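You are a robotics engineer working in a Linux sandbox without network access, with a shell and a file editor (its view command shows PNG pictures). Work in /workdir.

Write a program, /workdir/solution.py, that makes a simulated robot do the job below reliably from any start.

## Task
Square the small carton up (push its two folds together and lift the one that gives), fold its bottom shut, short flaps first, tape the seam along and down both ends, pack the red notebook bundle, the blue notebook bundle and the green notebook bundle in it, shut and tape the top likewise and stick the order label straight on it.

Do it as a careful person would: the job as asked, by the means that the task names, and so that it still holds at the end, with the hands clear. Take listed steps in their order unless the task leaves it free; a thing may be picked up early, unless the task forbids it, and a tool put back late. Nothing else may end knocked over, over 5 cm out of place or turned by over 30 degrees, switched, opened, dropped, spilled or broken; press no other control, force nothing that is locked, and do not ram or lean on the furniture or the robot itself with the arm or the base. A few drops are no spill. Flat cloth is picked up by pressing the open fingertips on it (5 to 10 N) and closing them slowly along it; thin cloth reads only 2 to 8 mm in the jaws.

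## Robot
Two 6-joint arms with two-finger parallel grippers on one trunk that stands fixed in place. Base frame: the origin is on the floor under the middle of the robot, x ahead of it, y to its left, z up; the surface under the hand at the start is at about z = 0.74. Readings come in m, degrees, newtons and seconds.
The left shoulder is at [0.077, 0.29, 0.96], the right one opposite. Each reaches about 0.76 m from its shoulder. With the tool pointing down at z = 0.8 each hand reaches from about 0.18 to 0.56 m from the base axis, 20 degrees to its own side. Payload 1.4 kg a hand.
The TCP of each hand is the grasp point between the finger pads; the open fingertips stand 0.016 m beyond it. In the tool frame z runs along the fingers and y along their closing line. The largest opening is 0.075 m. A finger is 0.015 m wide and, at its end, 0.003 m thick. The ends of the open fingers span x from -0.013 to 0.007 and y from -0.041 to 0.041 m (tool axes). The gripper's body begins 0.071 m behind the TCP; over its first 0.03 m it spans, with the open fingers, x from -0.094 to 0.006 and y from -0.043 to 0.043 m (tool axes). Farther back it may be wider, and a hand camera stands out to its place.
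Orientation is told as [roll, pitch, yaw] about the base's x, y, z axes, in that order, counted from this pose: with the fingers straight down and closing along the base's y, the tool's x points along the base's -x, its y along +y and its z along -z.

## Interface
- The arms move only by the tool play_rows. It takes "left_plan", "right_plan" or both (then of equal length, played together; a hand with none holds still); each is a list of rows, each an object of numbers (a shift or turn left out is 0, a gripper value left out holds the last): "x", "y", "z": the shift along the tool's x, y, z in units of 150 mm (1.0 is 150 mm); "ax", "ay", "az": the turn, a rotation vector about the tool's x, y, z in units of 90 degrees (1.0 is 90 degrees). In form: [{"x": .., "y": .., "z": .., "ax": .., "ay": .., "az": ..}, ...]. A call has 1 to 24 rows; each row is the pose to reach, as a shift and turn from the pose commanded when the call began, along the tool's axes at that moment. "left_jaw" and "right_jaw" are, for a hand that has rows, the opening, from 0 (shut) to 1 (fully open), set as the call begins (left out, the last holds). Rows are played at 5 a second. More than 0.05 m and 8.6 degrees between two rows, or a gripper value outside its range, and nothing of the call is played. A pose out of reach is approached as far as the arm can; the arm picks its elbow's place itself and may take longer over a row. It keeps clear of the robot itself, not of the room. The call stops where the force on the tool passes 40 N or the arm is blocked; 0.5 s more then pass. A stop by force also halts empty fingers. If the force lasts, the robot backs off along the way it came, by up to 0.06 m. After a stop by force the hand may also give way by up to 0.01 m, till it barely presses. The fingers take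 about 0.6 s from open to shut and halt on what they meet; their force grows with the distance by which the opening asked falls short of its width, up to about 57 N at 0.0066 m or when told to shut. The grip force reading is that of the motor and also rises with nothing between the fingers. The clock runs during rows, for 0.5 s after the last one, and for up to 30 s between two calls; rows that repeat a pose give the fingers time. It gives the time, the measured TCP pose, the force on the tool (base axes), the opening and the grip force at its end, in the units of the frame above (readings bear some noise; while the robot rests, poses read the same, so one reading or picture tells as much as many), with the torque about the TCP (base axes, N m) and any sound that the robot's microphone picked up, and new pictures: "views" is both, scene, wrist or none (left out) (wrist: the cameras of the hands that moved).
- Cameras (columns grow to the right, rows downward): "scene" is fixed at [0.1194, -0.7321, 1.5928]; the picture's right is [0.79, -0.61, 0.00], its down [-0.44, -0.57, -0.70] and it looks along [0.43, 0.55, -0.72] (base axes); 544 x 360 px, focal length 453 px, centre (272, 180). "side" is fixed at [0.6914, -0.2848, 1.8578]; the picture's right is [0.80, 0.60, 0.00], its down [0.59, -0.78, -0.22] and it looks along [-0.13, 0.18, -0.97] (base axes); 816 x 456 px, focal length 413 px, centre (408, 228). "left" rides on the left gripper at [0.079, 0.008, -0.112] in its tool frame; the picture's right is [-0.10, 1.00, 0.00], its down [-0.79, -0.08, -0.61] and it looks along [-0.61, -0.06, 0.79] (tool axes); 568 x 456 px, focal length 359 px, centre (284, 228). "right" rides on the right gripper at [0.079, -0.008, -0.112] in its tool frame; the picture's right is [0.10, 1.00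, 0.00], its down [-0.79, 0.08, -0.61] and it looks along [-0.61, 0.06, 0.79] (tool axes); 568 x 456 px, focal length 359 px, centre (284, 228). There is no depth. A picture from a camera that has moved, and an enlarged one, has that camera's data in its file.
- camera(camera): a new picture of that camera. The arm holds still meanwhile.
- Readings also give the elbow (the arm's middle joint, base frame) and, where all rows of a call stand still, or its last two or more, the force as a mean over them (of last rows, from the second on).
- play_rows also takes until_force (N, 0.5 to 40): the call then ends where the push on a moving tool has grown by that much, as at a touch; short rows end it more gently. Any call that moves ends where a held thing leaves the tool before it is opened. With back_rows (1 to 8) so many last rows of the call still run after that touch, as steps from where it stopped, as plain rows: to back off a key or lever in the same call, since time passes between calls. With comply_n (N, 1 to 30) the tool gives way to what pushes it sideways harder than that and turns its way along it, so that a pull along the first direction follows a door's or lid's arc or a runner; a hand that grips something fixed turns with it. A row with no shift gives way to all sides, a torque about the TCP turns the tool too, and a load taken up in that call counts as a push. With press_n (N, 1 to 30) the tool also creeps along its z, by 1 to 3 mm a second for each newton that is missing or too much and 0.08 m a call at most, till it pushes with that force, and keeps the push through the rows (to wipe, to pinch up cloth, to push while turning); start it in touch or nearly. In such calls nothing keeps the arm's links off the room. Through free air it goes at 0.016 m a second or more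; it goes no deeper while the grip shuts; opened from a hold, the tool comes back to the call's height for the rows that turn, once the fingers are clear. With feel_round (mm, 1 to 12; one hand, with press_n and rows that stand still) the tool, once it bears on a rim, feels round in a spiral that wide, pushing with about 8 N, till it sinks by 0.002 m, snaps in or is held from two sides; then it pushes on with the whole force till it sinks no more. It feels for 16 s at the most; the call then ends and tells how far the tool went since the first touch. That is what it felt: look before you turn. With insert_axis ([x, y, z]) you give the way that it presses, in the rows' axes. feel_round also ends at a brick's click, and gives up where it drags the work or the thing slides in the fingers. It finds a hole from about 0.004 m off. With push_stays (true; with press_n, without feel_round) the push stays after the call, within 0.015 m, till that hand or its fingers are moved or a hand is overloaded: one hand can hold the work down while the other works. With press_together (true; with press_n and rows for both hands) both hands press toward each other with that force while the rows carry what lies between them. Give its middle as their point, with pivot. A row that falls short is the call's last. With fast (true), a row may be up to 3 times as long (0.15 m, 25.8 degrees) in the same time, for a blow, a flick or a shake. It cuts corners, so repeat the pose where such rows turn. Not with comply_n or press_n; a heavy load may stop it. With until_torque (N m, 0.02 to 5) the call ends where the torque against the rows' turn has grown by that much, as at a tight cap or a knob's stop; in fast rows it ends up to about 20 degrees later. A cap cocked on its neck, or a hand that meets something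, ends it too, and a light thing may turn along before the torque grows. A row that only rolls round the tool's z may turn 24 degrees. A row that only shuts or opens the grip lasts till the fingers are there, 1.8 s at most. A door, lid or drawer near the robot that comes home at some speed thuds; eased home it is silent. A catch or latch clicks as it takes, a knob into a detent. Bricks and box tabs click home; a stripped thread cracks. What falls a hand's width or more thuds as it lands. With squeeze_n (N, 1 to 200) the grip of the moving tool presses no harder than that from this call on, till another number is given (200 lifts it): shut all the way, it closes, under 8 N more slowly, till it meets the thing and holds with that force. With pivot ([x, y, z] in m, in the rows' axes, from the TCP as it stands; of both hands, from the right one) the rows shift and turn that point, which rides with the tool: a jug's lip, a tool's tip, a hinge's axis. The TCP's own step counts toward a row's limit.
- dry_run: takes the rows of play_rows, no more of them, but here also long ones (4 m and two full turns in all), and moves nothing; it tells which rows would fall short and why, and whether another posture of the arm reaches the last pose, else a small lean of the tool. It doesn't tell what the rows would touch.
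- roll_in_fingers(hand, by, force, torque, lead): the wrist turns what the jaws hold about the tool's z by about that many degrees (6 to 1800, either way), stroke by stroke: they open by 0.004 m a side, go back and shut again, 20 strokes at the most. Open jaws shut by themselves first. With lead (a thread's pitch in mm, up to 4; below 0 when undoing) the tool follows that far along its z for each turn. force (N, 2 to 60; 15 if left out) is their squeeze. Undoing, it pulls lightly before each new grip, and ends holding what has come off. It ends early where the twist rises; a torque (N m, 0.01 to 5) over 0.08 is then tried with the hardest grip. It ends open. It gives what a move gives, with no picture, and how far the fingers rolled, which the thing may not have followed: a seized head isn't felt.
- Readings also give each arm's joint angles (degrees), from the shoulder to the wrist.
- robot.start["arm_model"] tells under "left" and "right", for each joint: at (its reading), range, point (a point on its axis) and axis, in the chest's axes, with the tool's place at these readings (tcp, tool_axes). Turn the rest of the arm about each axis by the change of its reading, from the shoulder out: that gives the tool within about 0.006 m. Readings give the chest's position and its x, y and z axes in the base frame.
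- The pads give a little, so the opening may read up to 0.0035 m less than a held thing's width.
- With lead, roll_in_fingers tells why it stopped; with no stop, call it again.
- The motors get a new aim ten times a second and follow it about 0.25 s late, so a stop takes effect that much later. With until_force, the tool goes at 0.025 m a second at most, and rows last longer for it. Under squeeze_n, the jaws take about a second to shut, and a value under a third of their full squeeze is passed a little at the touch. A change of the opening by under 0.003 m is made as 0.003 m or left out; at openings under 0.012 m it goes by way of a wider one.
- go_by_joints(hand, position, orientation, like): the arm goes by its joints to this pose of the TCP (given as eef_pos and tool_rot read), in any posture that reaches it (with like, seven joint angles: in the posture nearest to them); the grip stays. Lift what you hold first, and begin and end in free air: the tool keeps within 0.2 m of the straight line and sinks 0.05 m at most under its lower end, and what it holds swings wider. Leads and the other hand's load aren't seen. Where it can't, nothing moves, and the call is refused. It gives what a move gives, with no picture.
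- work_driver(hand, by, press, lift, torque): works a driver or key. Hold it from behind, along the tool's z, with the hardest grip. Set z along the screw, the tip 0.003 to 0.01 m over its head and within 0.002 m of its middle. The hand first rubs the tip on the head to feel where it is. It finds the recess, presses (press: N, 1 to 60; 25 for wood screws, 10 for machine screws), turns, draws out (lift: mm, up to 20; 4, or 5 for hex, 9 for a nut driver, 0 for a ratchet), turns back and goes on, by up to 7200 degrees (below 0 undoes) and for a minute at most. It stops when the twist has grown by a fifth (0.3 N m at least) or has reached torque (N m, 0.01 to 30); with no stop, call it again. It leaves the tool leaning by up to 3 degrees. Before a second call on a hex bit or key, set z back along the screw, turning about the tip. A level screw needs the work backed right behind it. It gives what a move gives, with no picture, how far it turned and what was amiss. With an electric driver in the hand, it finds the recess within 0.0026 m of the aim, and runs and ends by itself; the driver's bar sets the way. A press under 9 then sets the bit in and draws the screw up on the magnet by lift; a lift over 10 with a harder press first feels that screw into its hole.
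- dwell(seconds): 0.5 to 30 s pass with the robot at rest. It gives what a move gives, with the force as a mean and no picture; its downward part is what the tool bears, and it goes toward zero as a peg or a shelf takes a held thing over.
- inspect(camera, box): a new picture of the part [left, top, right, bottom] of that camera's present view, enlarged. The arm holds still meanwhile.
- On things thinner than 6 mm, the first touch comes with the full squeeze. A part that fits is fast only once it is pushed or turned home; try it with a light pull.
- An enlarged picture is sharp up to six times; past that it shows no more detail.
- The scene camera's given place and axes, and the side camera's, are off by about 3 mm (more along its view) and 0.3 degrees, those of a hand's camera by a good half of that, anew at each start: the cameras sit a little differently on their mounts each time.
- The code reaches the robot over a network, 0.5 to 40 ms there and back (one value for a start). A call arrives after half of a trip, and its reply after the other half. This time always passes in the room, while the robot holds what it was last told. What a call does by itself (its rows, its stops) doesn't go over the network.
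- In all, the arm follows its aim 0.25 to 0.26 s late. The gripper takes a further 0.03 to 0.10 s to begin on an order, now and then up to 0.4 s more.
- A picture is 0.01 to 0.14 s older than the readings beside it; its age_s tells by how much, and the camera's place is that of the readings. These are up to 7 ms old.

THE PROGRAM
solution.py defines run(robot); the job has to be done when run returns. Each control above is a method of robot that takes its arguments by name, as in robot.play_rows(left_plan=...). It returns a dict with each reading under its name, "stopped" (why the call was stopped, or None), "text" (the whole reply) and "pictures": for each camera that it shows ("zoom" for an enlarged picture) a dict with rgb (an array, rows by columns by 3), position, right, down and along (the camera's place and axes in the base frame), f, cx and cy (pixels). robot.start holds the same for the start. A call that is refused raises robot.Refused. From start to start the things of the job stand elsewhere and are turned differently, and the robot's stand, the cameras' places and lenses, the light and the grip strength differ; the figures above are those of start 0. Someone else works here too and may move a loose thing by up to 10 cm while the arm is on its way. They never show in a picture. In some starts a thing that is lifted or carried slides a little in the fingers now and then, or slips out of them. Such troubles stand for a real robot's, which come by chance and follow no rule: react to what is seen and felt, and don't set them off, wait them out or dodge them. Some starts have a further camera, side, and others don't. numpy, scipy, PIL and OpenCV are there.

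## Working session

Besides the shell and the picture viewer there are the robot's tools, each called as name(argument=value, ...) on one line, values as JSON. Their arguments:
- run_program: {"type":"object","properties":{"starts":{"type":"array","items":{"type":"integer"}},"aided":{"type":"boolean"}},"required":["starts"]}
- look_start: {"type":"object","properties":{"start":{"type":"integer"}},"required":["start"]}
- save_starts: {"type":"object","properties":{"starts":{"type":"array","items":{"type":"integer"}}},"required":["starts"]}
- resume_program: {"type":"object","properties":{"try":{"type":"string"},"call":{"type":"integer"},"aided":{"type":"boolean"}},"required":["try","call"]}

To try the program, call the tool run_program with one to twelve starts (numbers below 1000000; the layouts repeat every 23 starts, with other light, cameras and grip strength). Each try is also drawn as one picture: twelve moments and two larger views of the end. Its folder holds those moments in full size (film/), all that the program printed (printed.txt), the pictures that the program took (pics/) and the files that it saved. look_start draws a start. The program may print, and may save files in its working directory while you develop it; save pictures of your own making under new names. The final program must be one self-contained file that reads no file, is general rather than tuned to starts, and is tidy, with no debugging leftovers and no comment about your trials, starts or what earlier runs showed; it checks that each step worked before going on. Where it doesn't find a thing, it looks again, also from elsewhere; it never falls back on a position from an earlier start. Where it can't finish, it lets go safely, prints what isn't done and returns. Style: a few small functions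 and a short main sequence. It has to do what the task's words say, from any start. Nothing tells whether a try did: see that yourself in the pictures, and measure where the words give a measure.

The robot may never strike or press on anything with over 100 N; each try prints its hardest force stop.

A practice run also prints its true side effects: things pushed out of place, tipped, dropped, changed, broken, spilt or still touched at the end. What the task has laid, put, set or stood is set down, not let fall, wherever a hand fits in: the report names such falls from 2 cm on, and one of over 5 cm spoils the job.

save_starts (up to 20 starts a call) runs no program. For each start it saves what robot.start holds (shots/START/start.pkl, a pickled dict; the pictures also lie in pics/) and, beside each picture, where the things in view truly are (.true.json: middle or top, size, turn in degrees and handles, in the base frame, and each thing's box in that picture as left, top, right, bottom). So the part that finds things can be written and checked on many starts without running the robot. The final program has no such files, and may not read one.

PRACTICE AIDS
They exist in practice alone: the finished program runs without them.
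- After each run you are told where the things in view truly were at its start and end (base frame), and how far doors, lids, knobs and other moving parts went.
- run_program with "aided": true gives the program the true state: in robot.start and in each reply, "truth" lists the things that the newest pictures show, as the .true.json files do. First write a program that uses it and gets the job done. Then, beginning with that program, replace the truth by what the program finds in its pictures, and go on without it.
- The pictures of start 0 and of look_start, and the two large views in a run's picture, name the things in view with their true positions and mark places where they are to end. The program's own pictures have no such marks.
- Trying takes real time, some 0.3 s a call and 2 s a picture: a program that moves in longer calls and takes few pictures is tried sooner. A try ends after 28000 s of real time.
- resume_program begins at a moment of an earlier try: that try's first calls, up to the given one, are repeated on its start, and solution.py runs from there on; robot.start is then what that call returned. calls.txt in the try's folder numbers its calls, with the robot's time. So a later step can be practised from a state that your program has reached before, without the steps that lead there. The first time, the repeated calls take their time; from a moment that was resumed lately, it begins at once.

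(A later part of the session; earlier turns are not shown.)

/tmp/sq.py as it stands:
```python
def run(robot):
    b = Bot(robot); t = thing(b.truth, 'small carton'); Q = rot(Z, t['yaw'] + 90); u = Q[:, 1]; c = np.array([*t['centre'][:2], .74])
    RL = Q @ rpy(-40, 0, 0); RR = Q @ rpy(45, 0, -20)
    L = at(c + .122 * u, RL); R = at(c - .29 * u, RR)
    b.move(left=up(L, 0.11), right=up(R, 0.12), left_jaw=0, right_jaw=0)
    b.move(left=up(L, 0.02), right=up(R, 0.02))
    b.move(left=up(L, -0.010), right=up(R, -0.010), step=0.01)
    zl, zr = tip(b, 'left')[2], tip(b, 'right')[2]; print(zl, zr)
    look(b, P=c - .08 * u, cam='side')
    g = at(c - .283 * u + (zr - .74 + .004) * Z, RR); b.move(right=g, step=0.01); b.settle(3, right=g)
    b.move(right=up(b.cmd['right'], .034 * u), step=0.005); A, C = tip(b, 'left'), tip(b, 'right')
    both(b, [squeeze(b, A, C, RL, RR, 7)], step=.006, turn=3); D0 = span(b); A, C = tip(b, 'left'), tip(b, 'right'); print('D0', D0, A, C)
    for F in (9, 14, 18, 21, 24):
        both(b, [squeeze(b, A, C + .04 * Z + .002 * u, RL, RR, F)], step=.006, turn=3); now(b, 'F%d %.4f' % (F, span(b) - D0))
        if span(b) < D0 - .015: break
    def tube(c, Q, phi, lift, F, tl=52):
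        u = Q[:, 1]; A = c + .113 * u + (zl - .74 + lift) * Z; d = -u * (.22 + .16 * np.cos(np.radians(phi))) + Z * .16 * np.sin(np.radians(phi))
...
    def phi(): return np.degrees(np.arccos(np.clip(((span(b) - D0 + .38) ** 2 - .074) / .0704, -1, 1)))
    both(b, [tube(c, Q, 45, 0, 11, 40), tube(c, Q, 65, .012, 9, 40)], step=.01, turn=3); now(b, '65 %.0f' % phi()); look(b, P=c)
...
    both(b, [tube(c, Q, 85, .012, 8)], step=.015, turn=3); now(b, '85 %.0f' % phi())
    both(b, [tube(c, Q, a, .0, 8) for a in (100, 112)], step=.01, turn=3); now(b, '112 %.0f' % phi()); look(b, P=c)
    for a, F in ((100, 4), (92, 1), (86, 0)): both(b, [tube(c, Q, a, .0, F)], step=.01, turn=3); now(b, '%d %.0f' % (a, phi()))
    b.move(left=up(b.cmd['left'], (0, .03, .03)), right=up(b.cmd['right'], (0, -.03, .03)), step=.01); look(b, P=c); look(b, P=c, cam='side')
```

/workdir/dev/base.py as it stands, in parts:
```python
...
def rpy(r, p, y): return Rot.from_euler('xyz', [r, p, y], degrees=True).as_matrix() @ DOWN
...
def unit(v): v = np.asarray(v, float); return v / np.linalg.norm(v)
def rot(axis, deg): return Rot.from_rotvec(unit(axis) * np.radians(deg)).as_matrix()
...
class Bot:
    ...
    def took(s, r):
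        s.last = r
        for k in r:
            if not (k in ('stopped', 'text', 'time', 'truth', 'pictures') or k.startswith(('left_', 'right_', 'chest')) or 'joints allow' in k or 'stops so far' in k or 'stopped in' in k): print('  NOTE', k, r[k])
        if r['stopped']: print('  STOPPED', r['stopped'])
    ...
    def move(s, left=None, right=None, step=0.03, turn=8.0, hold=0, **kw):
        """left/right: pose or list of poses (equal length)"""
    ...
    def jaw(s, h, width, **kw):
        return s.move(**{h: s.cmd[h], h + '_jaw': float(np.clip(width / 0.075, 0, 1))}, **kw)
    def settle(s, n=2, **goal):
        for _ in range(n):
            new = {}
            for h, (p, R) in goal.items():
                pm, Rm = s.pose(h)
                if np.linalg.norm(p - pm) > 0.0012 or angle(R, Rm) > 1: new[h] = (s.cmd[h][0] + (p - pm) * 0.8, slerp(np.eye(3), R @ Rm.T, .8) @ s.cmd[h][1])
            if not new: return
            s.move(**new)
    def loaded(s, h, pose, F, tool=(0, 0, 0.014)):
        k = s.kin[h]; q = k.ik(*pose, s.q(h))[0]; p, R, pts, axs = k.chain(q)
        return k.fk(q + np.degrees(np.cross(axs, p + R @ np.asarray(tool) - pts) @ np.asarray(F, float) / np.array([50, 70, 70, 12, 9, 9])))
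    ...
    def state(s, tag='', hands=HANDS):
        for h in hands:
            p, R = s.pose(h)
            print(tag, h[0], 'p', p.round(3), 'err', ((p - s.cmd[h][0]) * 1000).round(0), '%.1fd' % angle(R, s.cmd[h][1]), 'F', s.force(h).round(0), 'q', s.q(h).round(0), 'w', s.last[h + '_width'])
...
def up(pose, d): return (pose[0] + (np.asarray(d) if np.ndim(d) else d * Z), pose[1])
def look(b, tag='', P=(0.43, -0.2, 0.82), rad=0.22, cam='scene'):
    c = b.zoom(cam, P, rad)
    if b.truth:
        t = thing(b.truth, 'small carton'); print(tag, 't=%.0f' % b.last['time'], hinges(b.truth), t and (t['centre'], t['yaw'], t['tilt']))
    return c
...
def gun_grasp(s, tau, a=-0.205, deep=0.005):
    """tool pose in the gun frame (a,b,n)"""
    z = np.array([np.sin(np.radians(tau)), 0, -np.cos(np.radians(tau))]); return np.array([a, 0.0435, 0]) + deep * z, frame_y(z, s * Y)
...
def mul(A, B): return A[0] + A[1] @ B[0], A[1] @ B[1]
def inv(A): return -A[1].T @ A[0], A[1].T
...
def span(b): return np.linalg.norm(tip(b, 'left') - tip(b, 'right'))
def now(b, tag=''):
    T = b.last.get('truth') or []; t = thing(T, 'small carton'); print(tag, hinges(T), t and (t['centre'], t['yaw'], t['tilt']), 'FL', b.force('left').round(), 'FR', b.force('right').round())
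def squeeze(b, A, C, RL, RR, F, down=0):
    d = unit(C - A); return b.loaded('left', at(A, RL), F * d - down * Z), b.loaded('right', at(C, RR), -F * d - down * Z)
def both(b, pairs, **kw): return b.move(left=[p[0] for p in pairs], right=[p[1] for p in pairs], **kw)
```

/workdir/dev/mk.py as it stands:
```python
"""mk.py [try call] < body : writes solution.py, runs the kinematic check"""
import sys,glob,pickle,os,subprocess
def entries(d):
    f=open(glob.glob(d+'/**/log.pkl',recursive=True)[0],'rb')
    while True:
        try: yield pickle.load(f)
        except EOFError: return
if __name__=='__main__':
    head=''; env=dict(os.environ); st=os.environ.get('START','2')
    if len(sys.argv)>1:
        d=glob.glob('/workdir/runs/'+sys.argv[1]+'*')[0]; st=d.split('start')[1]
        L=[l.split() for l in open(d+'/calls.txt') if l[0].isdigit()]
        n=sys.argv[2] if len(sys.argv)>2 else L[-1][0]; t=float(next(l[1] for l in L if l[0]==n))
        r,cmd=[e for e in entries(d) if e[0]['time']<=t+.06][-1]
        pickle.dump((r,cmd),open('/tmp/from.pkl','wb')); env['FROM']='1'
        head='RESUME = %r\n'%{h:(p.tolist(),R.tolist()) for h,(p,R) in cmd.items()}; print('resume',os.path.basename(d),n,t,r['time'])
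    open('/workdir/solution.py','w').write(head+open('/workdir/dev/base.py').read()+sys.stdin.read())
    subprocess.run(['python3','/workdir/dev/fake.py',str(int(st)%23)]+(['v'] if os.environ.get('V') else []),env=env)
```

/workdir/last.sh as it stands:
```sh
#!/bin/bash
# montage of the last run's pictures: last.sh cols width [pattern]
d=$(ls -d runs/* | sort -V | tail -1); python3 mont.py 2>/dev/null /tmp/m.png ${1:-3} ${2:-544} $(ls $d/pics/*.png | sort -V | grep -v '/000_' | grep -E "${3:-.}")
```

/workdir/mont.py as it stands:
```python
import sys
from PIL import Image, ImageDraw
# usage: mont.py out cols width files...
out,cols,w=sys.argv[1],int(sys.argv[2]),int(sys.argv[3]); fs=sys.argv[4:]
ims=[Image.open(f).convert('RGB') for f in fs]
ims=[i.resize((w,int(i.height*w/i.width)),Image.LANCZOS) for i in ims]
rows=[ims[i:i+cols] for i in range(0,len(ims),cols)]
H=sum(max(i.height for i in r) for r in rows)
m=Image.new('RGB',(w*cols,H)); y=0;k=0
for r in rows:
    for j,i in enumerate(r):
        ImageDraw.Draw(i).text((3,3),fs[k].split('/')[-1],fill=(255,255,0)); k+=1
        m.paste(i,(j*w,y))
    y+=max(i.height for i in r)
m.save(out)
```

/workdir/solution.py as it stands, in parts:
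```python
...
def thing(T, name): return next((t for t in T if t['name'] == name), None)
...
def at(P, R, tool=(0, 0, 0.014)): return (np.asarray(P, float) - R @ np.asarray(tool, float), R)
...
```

View /tmp/m.png

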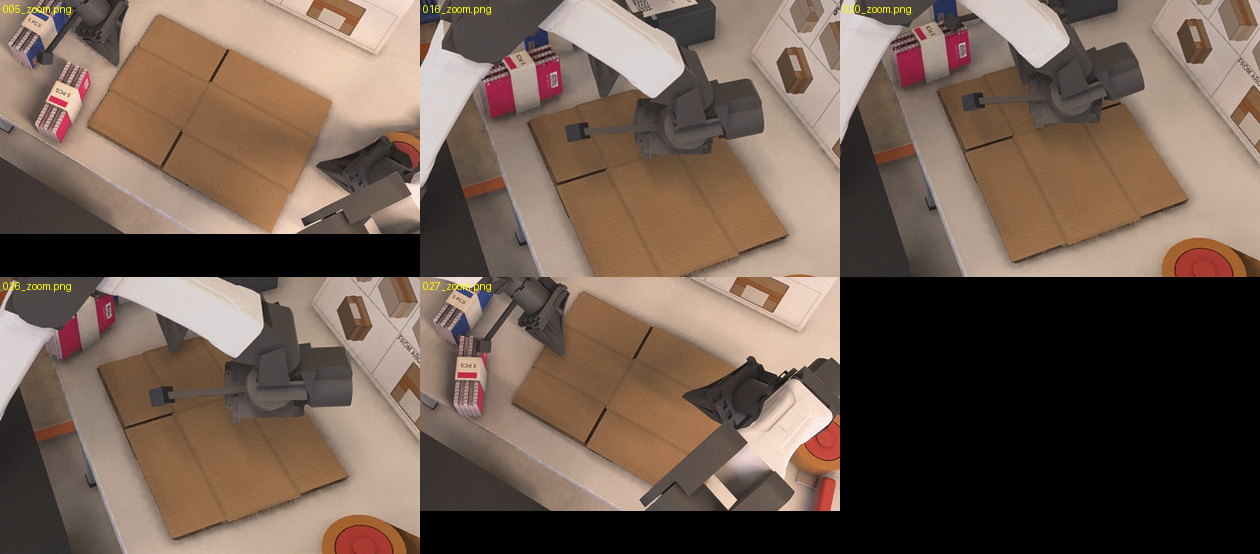

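```bash
cd /workdir; cat >> dev/base.py <<'E'
def reach(b, h, T, dz=.05):
    b.move(**{h: up(T, dz)}); b.settle(**{h: up(T, dz)}); b.move(**{h: up(b.cmd[h], -dz)}); b.settle(**{h: T})
def gun_at(x, y, yaw): R = rot(Z, yaw); return np.array([x, y, 0.769]) - R @ [-0.23, 0.0435, 0], R
def gun_cmd(b, G, g, F=(0, 0, 0), h='right'): return b.loaded(h, b.loaded(h, mul(G, g), (0, 0, 4.0), mul(inv(g), (np.array([-.12, .05, 0]), np.eye(3)))[0]), F, inv(g)[0])
E
cat > /tmp/stage.py <<'E'
def stage(b):
    h = 'right'; g = gun_grasp(1, 20, a=-0.2, deep=0.003); G = gun_at(0.38, -0.599, 10); T = mul(G, g); G2 = gun_at(.29, -.68, 25)
    B = (np.array([.307, .012, .815]), rpy(0, 0, 7)); B2 = (np.array([.33, .26, .815]), rpy(0, 0, 0))
    b.move(right=up(T, 0.2), left=up(B, .12))
    reach(b, h, T); b.jaw(h, 0, hold=3)
    b.move(right=[gun_cmd(b, w, g) for w in (up(G, .04), up(G2, .04))] + [mul(G2, g)]); b.jaw(h, .075, hold=2); b.move(right=up(mul(G2, g), .16))
    h = 'left'; reach(b, h, B); b.jaw(h, 0, hold=3, views='wrist'); b.move(left=up(B, .14), hold=3); b.state('bundle', [h])
    b.move(left=[up(B2, .14), up(B2, .02)]); b.state('bundle', [h]); b.move(left=B2, step=.01); b.jaw(h, .075, hold=2); b.move(left=up(B2, .15))
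E
sed -i 's/b = Bot(robot); t = thing(b.truth, .small carton.);/b = Bot(robot); t = thing(b.truth, "small carton"); stage(b);/' /tmp/sq.py;  sed -i 's/rpy(-40, 0, 0)/rpy(-32, 0, 0)/; s/, 40), tube(c, Q, 65, .012, 9, 40)/, 32), tube(c, Q, 65, .012, 9, 32)/' /tmp/sq.py; sed -i "s/; print('D0', D0, A, C)/; print('D0', D0, A, C)\n    if D0 < .37 and type(robot).__name__ != 'Fake': return/" /tmp/sq.py; cat /tmp/stage.py /tmp/sq.py | python3 dev/mk.py
```

```text
fake ok
```

run_program(starts=[2], aided=true)

```text
start 2: the program ran to its end; ended at 66 s after 47 calls; force stops 0; side effects: none; picture: runs/027_start2/film.png
truly, at the start (base frame, m): small carton middle [0.435, -0.145, 0.742], turned -90.0 degrees; notebook bundle middle [0.307, 0.012, 0.786], turned 97.0 degrees; small carton inside top [0.385, -0.145, 0.823], turned -90.0 degrees; notebook bundle middle [0.405, 0.132, 0.786], turned -90.0 degrees; notebook bundle middle [0.492, 0.283, 0.786], turned 27.0 degrees; order label middle [0.59, 0.1, 0.815], turned -90.0 degrees; small carton left bottom flap middle [0.343, -0.115, 0.748], turned to 0.0 degrees (shut 90.0, open 0.0); small carton front bottom flap middle [0.339, -0.145, 0.742], turned to 0.0 degrees (shut 90.0, open 0.0); small carton left wall middle [0.435, -0.115, 0.748], turned to 2.0 degrees (shut 90.0, open 0.0); small carton back bottom flap middle [0.339, -0.305, 0.751], turned to 0.0 degrees (shut 90.0, open 0.0); small carton left top flap middle [0.527, -0.115, 0.748], turned to 0.0 degrees (shut 90.0, open 0.0); small carton right bottom flap middle [0.343, -0.335, 0.745], turned to -0.0 degrees (shut 90.0, open 0.0); small carton back wall middle [0.435, -0.305, 0.751], turned to 178.0 degrees (shut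 90.0, open 0.0); small carton front top flap middle [0.531, -0.145, 0.742], turned to 0.0 degrees (shut 90.0, open 0.0); label feeder middle [0.616, 0.1, 0.777], turned -90.0 degrees; small carton right wall middle [0.435, -0.335, 0.745], turned to 2.0 degrees (shut 90.0, open 0.0)
truly, at the end (base frame, m): small carton middle [0.423, -0.247, 0.742], turned -92.0 degrees; notebook bundle middle [0.333, 0.257, 0.786], turned 92.0 degrees; small carton inside top [0.373, -0.246, 0.823], turned -92.0 degrees; notebook bundle middle [0.405, 0.132, 0.786], turned -90.0 degrees; notebook bundle middle [0.492, 0.283, 0.786], turned 27.0 degrees; order label middle [0.59, 0.1, 0.815], turned -90.0 degrees; small carton back wall middle [0.422, -0.279, 0.902], turned to 101.4 degrees (shut 90.0, open 0.0); small carton left wall middle [0.426, -0.151, 0.823], turned to 78.6 degrees (shut 90.0, open 0.0); small carton right wall middle [0.419, -0.375, 0.822], turned to 78.6 degrees (shut 90.0, open 0.0); small carton back top flap middle [0.518, -0.281, 0.903], turned to -0.6 degrees (shut 90.0, open 0.0); small carton left top flap middle [0.518, -0.155, 0.822], turned to 1.2 degrees (shut 90.0, open 0.0); small carton left bottom flap middle [0.333, -0.148, 0.823], turned to -0.0 degrees (shut 90.0, open 0.0); small carton back bottom flap middle [0.326, -0.276, 0.902], turned to 0.0 degrees (shut 90.0, open 0.0); small carton right top flap middle [0.512, -0.377, 0.822], turned to 0.0 degrees (shut 90.0, open 0.0); small carton right bottom flap middle [0.327, -0.372, 0.822], turned to 0.0 degrees (shut 90.0, open 0.0); small carton front top flap middle [0.519, -0.25, 0.742], turned to 0.3 degrees (shut 90.0, open 0.0)
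truly, parts that move: small carton left bottom flap turns from 90 (shut) to 0 (open) degrees: 0 at the start, 0 to 0 on the way, -0 at the end; small carton front bottom flap turns from 90 (shut) to 0 (open) degrees: 0 at the start, 0 to 0 on the way, 0 at the end; small carton left wall turns from 90 (shut) to 0 (open) degrees: 2 at the start, 2 to 135 on the way, 78.6 at the end; small carton back bottom flap turns from 90 (shut) to 0 (open) degrees: 0 at the start, 0 to 0 on the way, 0 at the end; small carton left top flap turns from 90 (shut) to 0 (open) degrees: 0 at the start, 0 to 3 on the way, 1.2 at the end; small carton right bottom flap turns from 90 (shut) to 0 (open) degrees: -0 at the start, -0 to -0 on the way, 0 at the end; small carton back wall turns from 90 (shut) to 0 (open) degrees: 178 at the start, 45 to 178 on the way, 101.4 at the end; small carton front top flap turns from 90 (shut) to 0 (open) degrees: 0 at the start, 0 to 0.3 on the way, 0.3 at the end
bundle l p [0.308 0.015 0.939] err [  1.   3. -16.] 2.1d F [ 0.  1. -5.] q [44. 32. 73. 77. 90. 51.] w 0.0435
bundle l p [0.333 0.259 0.837] err [ 3. -1.  2.] 0.7d F [-0.  0.  1.] q [  8.  18. 117.  44.  91.   8.] w 0.0435
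0.7395898055392442 0.7474660096884886
 t=37 kbf=0 kw=178 fbf=0 ftf=0 lbf=0 ltf=0 lw=2 rbf=0 rtf=0 rw=2 ([0.435, -0.145, 0.742], -90.0, 0)
D0 0.3769901447635047 [ 0.4348 -0.0259  0.7426] [ 0.4451 -0.4025  0.7542]
F9 -0.0021 kbf=0 ktf=0 kw=175 ftf=0 lbf=0 ltf=0 lw=4 rbf=0 rtf=0 rw=4 ([0.432, -0.132, 0.747], -87.0, 3) FL [ 5.  9. -4.] FR [ -1. -10.  -1.]
F14 -0.0072 kbf=0 ktf=0 kw=167 ftf=0 lbf=0 ltf=0 lw=12 rbf=0 rtf=0 rw=12 ([0.431, -0.132, 0.742], -86.0, 0) FL [ 4. 15. -0.] FR [ -4. -13.   1.]
F18 -0.0102 kbf=0 ktf=0 kw=166 ftf=0 lbf=0 ltf=0 lw=13 rbf=0 rtf=0 rw=13 ([0.429, -0.133, 0.742], -86.0, 0) FL [ 3. 21. -0.] FR [  1. -22.   1.]
F21 -0.0113 kbf=0 ktf=0 kw=166 ftf=0 lbf=0 ltf=0 lw=13 rbf=0 rtf=0 rw=13 ([0.421, -0.137, 0.742], -82.0, 0) FL [-4. 25.  0.] FR [  2. -24.   1.]
F24 -0.0121 kbf=0 ktf=0 kw=166 ftf=0 lbf=0 ltf=0 lw=14 rbf=0 rtf=0 rw=14 ([0.409, -0.145, 0.743], -76.0, 1) FL [ 5. 20. -4.] FR [  3. -23.   3.]
65 87 kbf=0 ktf=0 kw=88 ftf=0 lbf=0 ltf=0 lw=91 rbf=0 rtf=0 rw=91 ([0.423, -0.161, 0.754], -86.0, 6) FL [-0.  5. -4.] FR [ 4. -4.  6.]
 t=56 kbf=0 ktf=0 kw=88 ftf=0 lbf=0 ltf=0 lw=91 rbf=0 rtf=0 rw=91 ([0.423, -0.162, 0.754], -86.0, 6)
85 117 kbf=0 ktf=0 kw=60 ftf=0 lbf=0 ltf=0 lw=119 rbf=0 rtf=0 rw=119 ([0.422, -0.236, 0.774], -92.0, 17) FL [0. 2. 2.] FR [-7.  4.  0.]
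112 132 kbf=0 ktf=0 kw=45 ftf=0 lbf=0 ltf=3 lw=135 rbf=0 rtf=0 rw=135 ([0.421, -0.233, 0.764], -92.0, 11) FL [ 2.  2. -1.] FR [ 3. -7.  3.]
 t=61 kbf=0 ktf=0 kw=45 ftf=0 lbf=0 ltf=3 lw=135 rbf=0 rtf=0 rw=135 ([0.421, -0.233, 0.764], -92.0, 11)
100 119 kbf=0 ktf=0 kw=57 ftf=0 lbf=0 ltf=1 lw=122 rbf=0 rtf=0 rw=122 ([0.422, -0.233, 0.758], -92.0, 8) FL [-1.  0.  3.] FR [-5.  3.  2.]
92 102 kbf=0 ktf=0 kw=71 ftf=0 lbf=0 ltf=1 lw=109 rbf=0 rtf=0 rw=109 ([0.423, -0.247, 0.742], -92.0, 0) FL [-2.  0.  2.] FR [-3.  4. -0.]
86 91 kbf=0 ktf=0 kw=77 ftf=0 lbf=0 ltf=1 lw=102 rbf=0 rtf=0 rw=102 ([0.423, -0.247, 0.742], -92.0, 0) FL [ 3. -2. -1.] FR [-5.  5.  1.]
 t=66 kbf=0 ktf=0 kw=101 ftf=0 lbf=0 ltf=1 lw=78 rbf=0 rtf=0 rw=78 ([0.423, -0.247, 0.742], -92.0, 0)
 t=66 kbf=0 ktf=0 kw=101 ftf=0 lbf=0 ltf=1 lw=78 rbf=0 rtf=0 rw=78 ([0.423, -0.247, 0.742], -92.0, 0)
```

```bash
cd /workdir; ./last.sh 3 420 'zoom|side'
```

```text
(no output)
```

View /tmp/m.png

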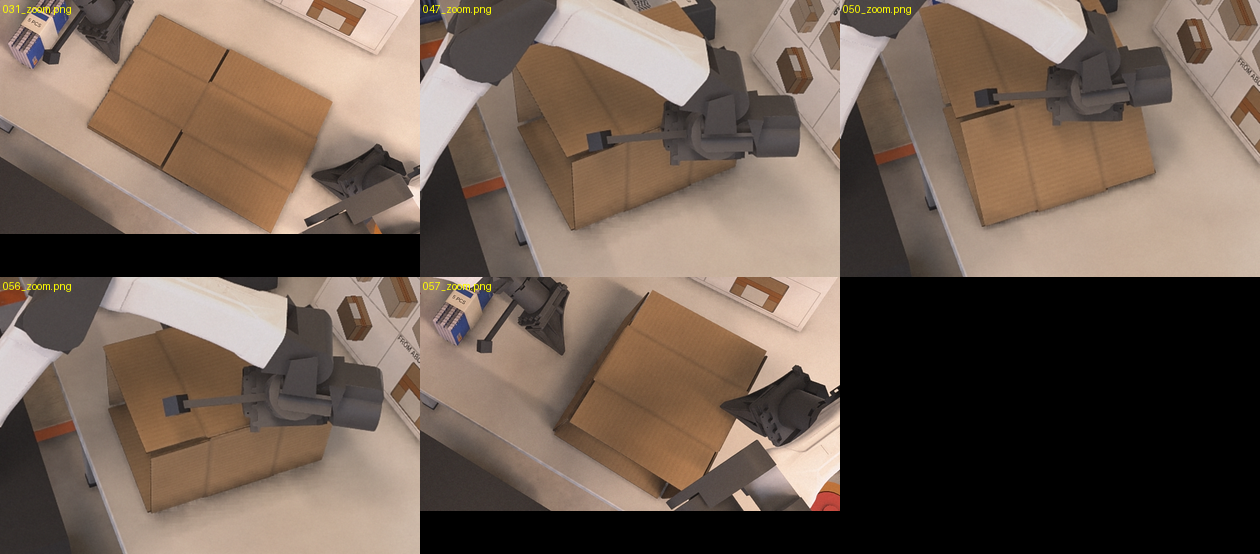

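```bash
cd /workdir; cp /tmp/stage.py /tmp/sq.py dev/; tail -16 runs/027_start2/calls.txt | tr '\n' ';'; python3 dev/mk.py 027 41 <<'E'
def run(robot):
    b = Bot(robot); zl = .7396; D0 = .377; c = np.array([.43, -.22, .74]); Q = np.eye(3)
    def tube(phi, F, tl=52, lift=0):
        u = Q[:, 1]; A = c + .113 * u + (zl - .74 + lift) * Z; d = -u * (.22 + .16 * np.cos(np.radians(phi))) + Z * .16 * np.sin(np.radians(phi))
        return squeeze(b, A, A + d + unit(d) * (D0 - .38), Q @ rpy(-tl, 0, 0), Q @ rpy(45, 0, -20), F)
    look(b, P=c, cam='side'); b.took(robot.dwell(seconds=25)); now(b, 'held')
    for a, F in ((112, 4), (112, 1), (100, 0), (90, 0), (80, 0), (70, 0)): both(b, [tube(a, F)], step=.01, turn=3); now(b, '%d %.3f' % (a, span(b)))
    b.move(left=up(b.cmd['left'], (0, .03, .03)), right=up(b.cmd['right'], (0, -.03, .03)), step=.01); now(b, 'free')
    b.took(robot.dwell(seconds=20)); look(b, P=c, cam='side')
E
```

```text
32 47.1 s play_rows;33 48.8 s play_rows;34 50.4 s play_rows;35 51.7 s play_rows;36 53.2 s play_rows;37 56.5 s play_rows;38 56.5 s inspect;39 58.3 s play_rows;40 60.6 s play_rows;41 60.7 s inspect;42 62.2 s play_rows;43 63.6 s play_rows;44 64.5 s play_rows;45 66.0 s play_rows;46 66.1 s inspect;47 66.1 s inspect;fake ok
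resume 027_start2 41 60.7 60.6
```

resume_program(try="027_start2", call=41, aided=true)

```text
start 2: the program ran to its end; ended at 116 s after 12 calls; force stops 0; side effects: none; picture: runs/028_start2/film.png
truly, at the start (base frame, m): small carton middle [0.435, -0.145, 0.742], turned -90.0 degrees; notebook bundle middle [0.307, 0.012, 0.786], turned 97.0 degrees; small carton inside top [0.385, -0.145, 0.823], turned -90.0 degrees; notebook bundle middle [0.405, 0.132, 0.786], turned -90.0 degrees; notebook bundle middle [0.492, 0.283, 0.786], turned 27.0 degrees; order label middle [0.59, 0.1, 0.815], turned -90.0 degrees; small carton left bottom flap middle [0.343, -0.115, 0.748], turned to 0.0 degrees (shut 90.0, open 0.0); small carton front bottom flap middle [0.339, -0.145, 0.742], turned to 0.0 degrees (shut 90.0, open 0.0); small carton left wall middle [0.435, -0.115, 0.748], turned to 2.0 degrees (shut 90.0, open 0.0); small carton back bottom flap middle [0.339, -0.305, 0.751], turned to 0.0 degrees (shut 90.0, open 0.0); small carton left top flap middle [0.527, -0.115, 0.748], turned to 0.0 degrees (shut 90.0, open 0.0); small carton right bottom flap middle [0.343, -0.335, 0.745], turned to -0.0 degrees (shut 90.0, open 0.0); small carton back wall middle [0.435, -0.305, 0.751], turned to 178.0 degrees (shut 90.0, open 0.0); small carton front top flap middle [0.531, -0.145, 0.742], turned to 0.0 degrees (shut 90.0, open 0.0); label feeder middle [0.616, 0.1, 0.777], turned -90.0 degrees; small carton right wall middle [0.435, -0.335, 0.745], turned to 2.0 degrees (shut 90.0, open 0.0)
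truly, at the end (base frame, m): small carton middle [0.424, -0.232, 0.742], turned -92.0 degrees; notebook bundle middle [0.333, 0.257, 0.786], turned 92.0 degrees; notebook bundle middle [0.405, 0.132, 0.786], turned -90.0 degrees; notebook bundle middle [0.492, 0.283, 0.786], turned 27.0 degrees; order label middle [0.59, 0.1, 0.815], turned -90.0 degrees; small carton left wall middle [0.427, -0.138, 0.822], turned to 77.3 degrees (shut 90.0, open 0.0); small carton right wall middle [0.419, -0.361, 0.821], turned to 77.3 degrees (shut 90.0, open 0.0); small carton left bottom flap middle [0.334, -0.134, 0.822], turned to -0.0 degrees (shut 90.0, open 0.0); small carton left top flap middle [0.519, -0.142, 0.822], turned to 1.4 degrees (shut 90.0, open 0.0); small carton right top flap middle [0.511, -0.364, 0.821], turned to 0.0 degrees (shut 90.0, open 0.0); small carton back wall middle [0.422, -0.267, 0.902], turned to 102.7 degrees (shut 90.0, open 0.0); small carton right bottom flap middle [0.327, -0.358, 0.821], turned to 0.0 degrees (shut 90.0, open 0.0); small carton back top flap middle [0.519, -0.27, 0.902], turned to -0.6 degrees (shut 90.0, open 0.0); small carton back bottom flap middle [0.326, -0.263, 0.902], turned to 0.0 degrees (shut 90.0, open 0.0); small carton front bottom flap middle [0.327, -0.228, 0.742], turned to 0.7 degrees (shut 90.0, open 0.0); small carton front top flap middle [0.52, -0.235, 0.742], turned to 0.0 degrees (shut 90.0, open 0.0)
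truly, parts that move: small carton left bottom flap turns from 90 (shut) to 0 (open) degrees: 0 at the start, 0 to 0 on the way, -0 at the end; small carton front bottom flap turns from 90 (shut) to 0 (open) degrees: 0 at the start, 0 to 0.7 on the way, 0.7 at the end; small carton left wall turns from 90 (shut) to 0 (open) degrees: 2 at the start, 2 to 135 on the way, 77.3 at the end; small carton back bottom flap turns from 90 (shut) to 0 (open) degrees: 0 at the start, 0 to 0 on the way, 0 at the end; small carton left top flap turns from 90 (shut) to 0 (open) degrees: 0 at the start, 0 to 3 on the way, 1.4 at the end; small carton right bottom flap turns from 90 (shut) to 0 (open) degrees: -0 at the start, -0 to -0 on the way, 0 at the end; small carton back wall turns from 90 (shut) to 0 (open) degrees: 178 at the start, 45 to 178 on the way, 102.7 at the end; small carton front top flap turns from 90 (shut) to 0 (open) degrees: 0 at the start, 0 to 0 on the way, 0 at the end
 t=61 kbf=0 ktf=0 kw=45 ftf=0 lbf=0 ltf=3 lw=135 rbf=0 rtf=0 rw=135 ([0.421, -0.233, 0.764], -92.0, 11)
held kbf=0 ktf=0 kw=45 ftf=0 lbf=0 ltf=3 lw=135 rbf=0 rtf=0 rw=135 ([0.421, -0.233, 0.764], -92.0, 11) FL [-1.  4. -2.] FR [ 3. -7.  5.]
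112 0.169 kbf=0 ktf=0 kw=46 ftf=0 lbf=0 ltf=3 lw=133 rbf=0 rtf=0 rw=133 ([0.421, -0.232, 0.76], -92.0, 9) FL [2. 0. 0.] FR [ 1. -2.  2.]
112 0.195 kbf=0 ktf=0 kw=54 ftf=0 lbf=0 ltf=1 lw=125 rbf=0 rtf=0 rw=125 ([0.423, -0.231, 0.747], -92.0, 3) FL [ 0.  1. -0.] FR [ 3. -2.  1.]
100 0.235 kbf=0 ktf=0 kw=69 ftf=0 lbf=0 ltf=1 lw=110 rbf=0 rtf=0 rw=110 ([0.424, -0.232, 0.742], -92.0, 0) FL [ 0. -1.  1.] FR [-4.  4.  0.]
90 0.260 kbf=0 ktf=0 kw=79 ftf=0 lbf=0 ltf=1 lw=100 rbf=0 rtf=0 rw=100 ([0.424, -0.232, 0.742], -92.0, 0) FL [-0. -0.  2.] FR [-4.  5. -0.]
80 0.283 kbf=0 ktf=0 kw=89 ftf=0 lbf=0 ltf=1 lw=91 rbf=0 rtf=0 rw=91 ([0.424, -0.232, 0.742], -92.0, 0) FL [-0. -0.  2.] FR [-6.  5.  3.]
70 0.304 kbf=0 ktf=0 kw=98 ftf=0 lbf=0 ltf=1 lw=81 rbf=0 rtf=0 rw=81 ([0.424, -0.232, 0.742], -92.0, 0) FL [-0.  0.  2.] FR [-5.  3.  4.]
free kbf=0 ktf=0 kw=102 fbf=0 lbf=0 ltf=1 lw=77 rbf=0 rtf=0 rw=77 ([0.424, -0.232, 0.742], -92.0, 0) FL [ 3. -3. -2.] FR [-6.  6. -2.]
 t=116 kbf=0 ktf=0 kw=102 fbf=0 lbf=0 ltf=1 lw=77 rbf=0 rtf=0 rw=77 ([0.424, -0.232, 0.742], -92.0, 0)
```

```bash
cd /workdir
python3 dev/mk.py 028 <<'E'
def run(robot):
    b = Bot(robot); c = np.array([.43, -.24, .85]); look(b, P=c, cam='side')
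    half = np.array([0.004, .115, 0])
    def held(x, z, th, F, gap=0, down=0):
        H = np.array([x, -.249, z]); d = half + gap * Y
        return squeeze(b, H + d, H - d, rot(Y, th) @ rpy(-35, 0, 0), rot(Y, th) @ rpy(35, 0, 0), F, down)
    both(b, [held(.40, .90, -40, 0, .06), held(.394, .835, -68, 0, .03)]); b.state('near')
    both(b, [held(.394, .835, -68, 0), held(.394, .835, -68, 6)], step=.008); b.state('sq'); now(b); look(b, P=c)
    def arc(a): s, k = np.sin(np.radians(a)), np.cos(np.radians(a)); return -.166 * k + .095 * s, .74 + .166 * s + .095 * k
    both(b, [held(.394 - a / 65 * .02, arc(a)[1] + .005, -68 + a * .85, 6) for a in range(5, 36, 10)], step=.012, turn=4); now(b, '35'); look(b, P=c)
    both(b, [held(.394 - a / 65 * .02, arc(a)[1] + .005, -68 + a * .85, 6) for a in range(45, 66, 10)], step=.012, turn=4); now(b, '65'); look(b, P=c)
    both(b, [held(.374 + arc(a)[0] - arc(65)[0], arc(a)[1], -13 + (a - 65) * .2, 6, down=2) for a in range(70, 91, 5)], step=.012, turn=4); now(b, '90'); b.state(); look(b, P=c)
    x, z = .374 + arc(90)[0] - arc(65)[0], arc(90)[1]
    both(b, [held(x, z, -8, 0), held(x, z, -8, 0, .04)], step=.008); look(b, P=c); look(b, P=c, cam='side')
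    print([(t['name'], t['centre']) for t in b.truth if 'wall' in t['name']])
E
```

```text
fake ok
resume 028_start2 53 115.7 95.1
```

resume_program(try="028_start2", call=53, aided=true)

```text
start 2: the program ran to its end; ended at 132 s after 15 calls; force stops 0; side effects: none; picture: runs/029_start2/film.png
truly, at the start (base frame, m): small carton middle [0.435, -0.145, 0.742], turned -90.0 degrees; notebook bundle middle [0.307, 0.012, 0.786], turned 97.0 degrees; small carton inside top [0.385, -0.145, 0.823], turned -90.0 degrees; notebook bundle middle [0.405, 0.132, 0.786], turned -90.0 degrees; notebook bundle middle [0.492, 0.283, 0.786], turned 27.0 degrees; order label middle [0.59, 0.1, 0.815], turned -90.0 degrees; small carton left bottom flap middle [0.343, -0.115, 0.748], turned to 0.0 degrees (shut 90.0, open 0.0); small carton front bottom flap middle [0.339, -0.145, 0.742], turned to 0.0 degrees (shut 90.0, open 0.0); small carton left wall middle [0.435, -0.115, 0.748], turned to 2.0 degrees (shut 90.0, open 0.0); small carton back bottom flap middle [0.339, -0.305, 0.751], turned to 0.0 degrees (shut 90.0, open 0.0); small carton left top flap middle [0.527, -0.115, 0.748], turned to 0.0 degrees (shut 90.0, open 0.0); small carton right bottom flap middle [0.343, -0.335, 0.745], turned to -0.0 degrees (shut 90.0, open 0.0); small carton back wall middle [0.435, -0.305, 0.751], turned to 178.0 degrees (shut 90.0, open 0.0); small carton front top flap middle [0.531, -0.145, 0.742], turned to 0.0 degrees (shut 90.0, open 0.0); label feeder middle [0.616, 0.1, 0.777], turned -90.0 degrees; small carton right wall middle [0.435, -0.335, 0.745], turned to 2.0 degrees (shut 90.0, open 0.0)
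truly, at the end (base frame, m): small carton middle [0.353, -0.236, 0.876], turned -80.0 degrees; notebook bundle middle [0.333, 0.257, 0.786], turned 92.0 degrees; small carton inside top [0.434, -0.222, 0.926], turned -80.0 degrees; notebook bundle middle [0.405, 0.132, 0.786], turned -90.0 degrees; notebook bundle middle [0.492, 0.283, 0.786], turned 27.0 degrees; order label middle [0.59, 0.1, 0.815], turned -90.0 degrees; small carton right wall middle [0.453, -0.356, 0.876], turned to 72.6 degrees (shut 90.0, open 0.0); small carton left wall middle [0.416, -0.136, 0.876], turned to 72.6 degrees (shut 90.0, open 0.0); small carton right bottom flap middle [0.453, -0.356, 0.969], turned to 0.0 degrees (shut 90.0, open 0.0); small carton left bottom flap middle [0.416, -0.136, 0.969], turned to -0.0 degrees (shut 90.0, open 0.0); small carton left top flap middle [0.416, -0.136, 0.784], turned to 0.4 degrees (shut 90.0, open 0.0); small carton right top flap middle [0.453, -0.356, 0.784], turned to -0.0 degrees (shut 90.0, open 0.0); small carton back wall middle [0.516, -0.256, 0.876], turned to 107.4 degrees (shut 90.0, open 0.0); small carton back bottom flap middle [0.516, -0.256, 0.973], turned to -0.0 degrees (shut 90.0, open 0.0); small carton front bottom flap middle [0.354, -0.235, 0.973], turned to 0.7 degrees (shut 90.0, open 0.0); small carton back top flap middle [0.516, -0.256, 0.78], turned to -0.4 degrees (shut 90.0, open 0.0)
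truly, parts that move: small carton left bottom flap turns from 90 (shut) to 0 (open) degrees: 0 at the start, 0 to 0 on the way, -0 at the end; small carton front bottom flap turns from 90 (shut) to 0 (open) degrees: 0 at the start, 0 to 0.7 on the way, 0.7 at the end; small carton left wall turns from 90 (shut) to 0 (open) degrees: 2 at the start, 2 to 135 on the way, 72.6 at the end; small carton back bottom flap turns from 90 (shut) to 0 (open) degrees: 0 at the start, 0 to 0 on the way, -0 at the end; small carton left top flap turns from 90 (shut) to 0 (open) degrees: 0 at the start, 0 to 1.4 on the way, 0.4 at the end; small carton right bottom flap turns from 90 (shut) to 0 (open) degrees: -0 at the start, -0 to -0 on the way, 0 at the end; small carton back wall turns from 90 (shut) to 0 (open) degrees: 178 at the start, 45 to 178 on the way, 107.4 at the end; small carton front top flap turns from 90 (shut) to 0 (open) degrees: 0 at the start, 0 to 0 on the way, 0 at the end
 t=116 kbf=0 ktf=0 kw=102 fbf=0 lbf=0 ltf=1 lw=77 rbf=0 rtf=0 rw=77 ([0.424, -0.232, 0.742], -92.0, 0)
near l p [ 0.39  -0.098  0.845] err [ 3. -2.  6.] 0.6d F [2. 1. 3.] q [ 54.  35. 127. -54. 106.  19.] w 0.0
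near r p [ 0.382 -0.404  0.842] err [ 3. -2.  2.] 1.1d F [-0. -0.  3.] q [-43.  20. 138.  -6.  21. -49.] w 0.0
sq l p [ 0.385 -0.129  0.846] err [ 21.  33. -16.] 8.1d F [-3. 13.  2.] q [ 57.  38. 121. -52. 108.  19.] w 0.0
sq r p [ 0.379 -0.37   0.839] err [ 11. -30.  -3.] 7.8d F [ 0. -7. -2.] q [-38.  18. 147. -22.  22. -37.] w 0.0
 kbf=0 ktf=0 kw=101 fbf=0 lbf=0 ltf=1 lw=78 rbf=0 rtf=0 rw=78 ([0.424, -0.23, 0.742], -92.0, 0) FL [-3. 13.  2.] FR [ 0. -7. -2.]
 t=121 kbf=0 ktf=0 kw=101 fbf=0 lbf=0 ltf=1 lw=78 rbf=0 rtf=0 rw=78 ([0.424, -0.23, 0.742], -92.0, 0)
35 kbf=0 ktf=0 kw=101 fbf=0 lbf=0 ltf=1 lw=78 rbf=0 rtf=0 rw=78 ([0.367, -0.24, 0.806], -86.0, 23) FL [ 0.  3. -4.] FR [-3. -3. -1.]
 t=124 kbf=0 ktf=0 kw=101 fbf=0 lbf=0 ltf=1 lw=78 rbf=0 rtf=0 rw=78 ([0.367, -0.24, 0.806], -86.0, 23)
65 kbf=0 ktf=0 kw=100 fbf=0 lbf=0 ltf=1 lw=79 rbf=0 rtf=0 rw=79 ([0.312, -0.239, 0.848], -84.0, 50) FL [-1.  5. -1.] FR [-2. -3. -2.]
 t=126 kbf=0 ktf=0 kw=100 fbf=0 lbf=0 ltf=1 lw=79 rbf=0 rtf=0 rw=79 ([0.312, -0.239, 0.848], -84.0, 50)
90 kbf=0 ktf=0 kw=107 fbf=0 lbf=0 ltf=0 lw=72 rbf=0 rtf=0 rw=72 ([0.351, -0.241, 0.877], -79.0, 90) FL [-13.  14.  -2.] FR [-8. -2. -2.]
 l p [ 0.432 -0.135  0.91 ] err [-3. 21. -8.] 5.0d F [-13.  14.  -2.] q [40. 60. 38. 56. 67. 42.] w 0.0
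 r p [ 0.453 -0.367  0.912] err [  7. -27.  -8.] 6.6d F [-8. -2. -2.] q [-21.  44.  65.  77.  54. -28.] w 0.0
 t=129 kbf=0 ktf=0 kw=107 fbf=0 lbf=0 ltf=0 lw=72 rbf=0 rtf=0 rw=72 ([0.351, -0.241, 0.877], -79.0, 90)
 t=132 kbf=0 ktf=0 kw=107 fbf=0 lbf=0 ltf=0 lw=72 rbf=0 rtf=0 rw=72 ([0.353, -0.236, 0.876], -80.0, 90)
 t=132 kbf=0 ktf=0 kw=107 fbf=0 lbf=0 ltf=0 lw=72 rbf=0 rtf=0 rw=72 ([0.353, -0.236, 0.876], -80.0, 90)
[('small carton right wall', [0.453, -0.356, 0.876]), ('small carton left wall', [0.416, -0.136, 0.876]), ('small carton back wall', [0.516, -0.256, 0.876])]
```

```bash
cd /workdir; ./last.sh 4 400 'zoom|side'
```

```text
(no output)
```

View /tmp/m.png

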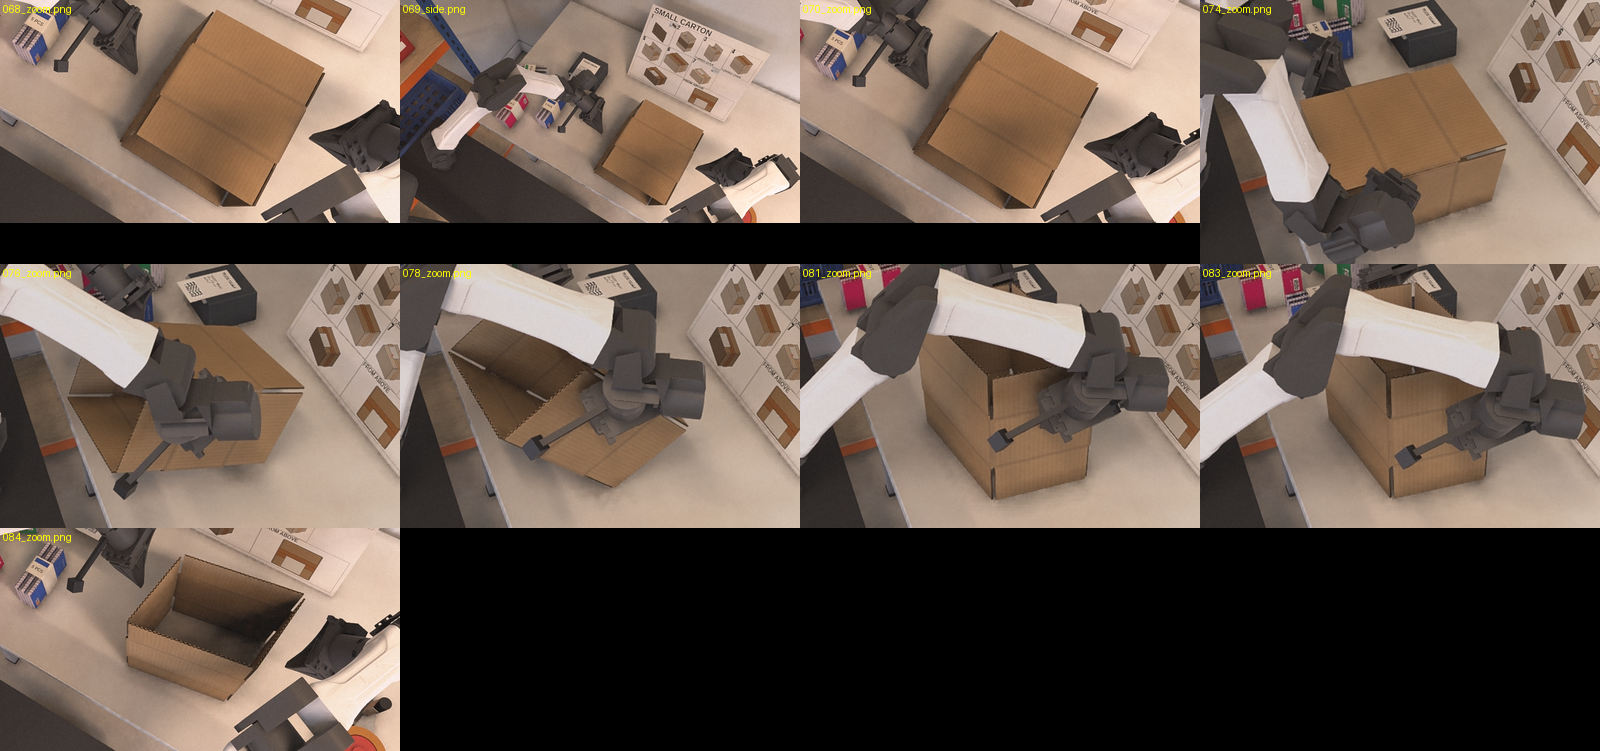

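```bash
cd /workdir; sed -n '/^def run/,$p' solution.py > dev/turn.py; cat > /tmp/flaph.py <<'E'
def run(robot):
    b = Bot(robot); c = np.array([.43, -.24, .92]); look(b, P=c, cam='side')
    def geom():
        L, R, F, K = (np.array(thing(b.truth, 'small carton' + n)['centre']) for n in (' left wall', ' right wall', '', ' back wall')) if type(robot).__name__ != 'Fake' else map(np.array, ([.416, -.136, .876], [.453, -.356, .876], [.353, -.236, .876], [.516, -.256, .876]))
        return L + .052 * Z, R + .052 * Z, np.cross(Z, unit(K - F))
    L, R, n = geom()
    def on(H, n, a, r): s, k = np.sin(np.radians(a)), np.cos(np.radians(a)); return H + r * (k * Z - s * n) + .005 * (s * Z + k * n), -(s * Z + k * n)
    def push(h, H, n, a, Rh, F=2, r=.06): P, d = on(H, n, a, r); return b.loaded(h, at(P, Rh), F * d)
    def fold(a, F=2, r=.06): return push('left', L, n, a, rpy(-50, -10, 0), F, r), push('right', R, -n, a, rpy(45, -20, 0), F, r)
E
cat /tmp/flaph.py - <<'E' | python3 dev/mk.py 029
    both(b, [fold(-25, 0)])
    for A in ((0, 15, 30), (45, 60), (75, 90), (100,)):
        both(b, [fold(a) for a in A], step=.008); now(b, A[-1])
    look(b, P=c, cam='side', rad=.17)
    b.move(left=up(b.cmd['left'], (0, .09, .1)), right=up(b.cmd['right'], (0, -.09, .1)), step=.015); look(b, P=c, cam='side', rad=.17)
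E
```

```text
FAKE FAIL unreachable right [ 0.4694 -0.3861  0.9912] [ 43. -26.   1.] q=[-27.  43.  51.  88.  41. -39.] e=0.002 [(201, 'both(b, [fold(a) for a in A], step=.008); now(b, A[-1])'), (185, 'def both(b, pairs, **kw): return b.move(left=[p[0] for p in pairs], ri')]
resume 029_start2 68 131.9 131.8
```

```bash
cd /workdir; sed -n '/^def run/,$p' solution.py | sed 's/rpy(45, -20, 0)/rpy(45, -40, 0)/; s/rpy(-50, -10, 0)/rpy(-50, -25, 0)/' > /tmp/b.py; sed -i 's/rpy(45, -20, 0)/rpy(45, -40, 0)/; s/rpy(-50, -10, 0)/rpy(-50, -25, 0)/' /tmp/flaph.py; python3 dev/mk.py 029 < /tmp/b.py
```

```text
fake ok
resume 029_start2 68 131.9 131.8
```

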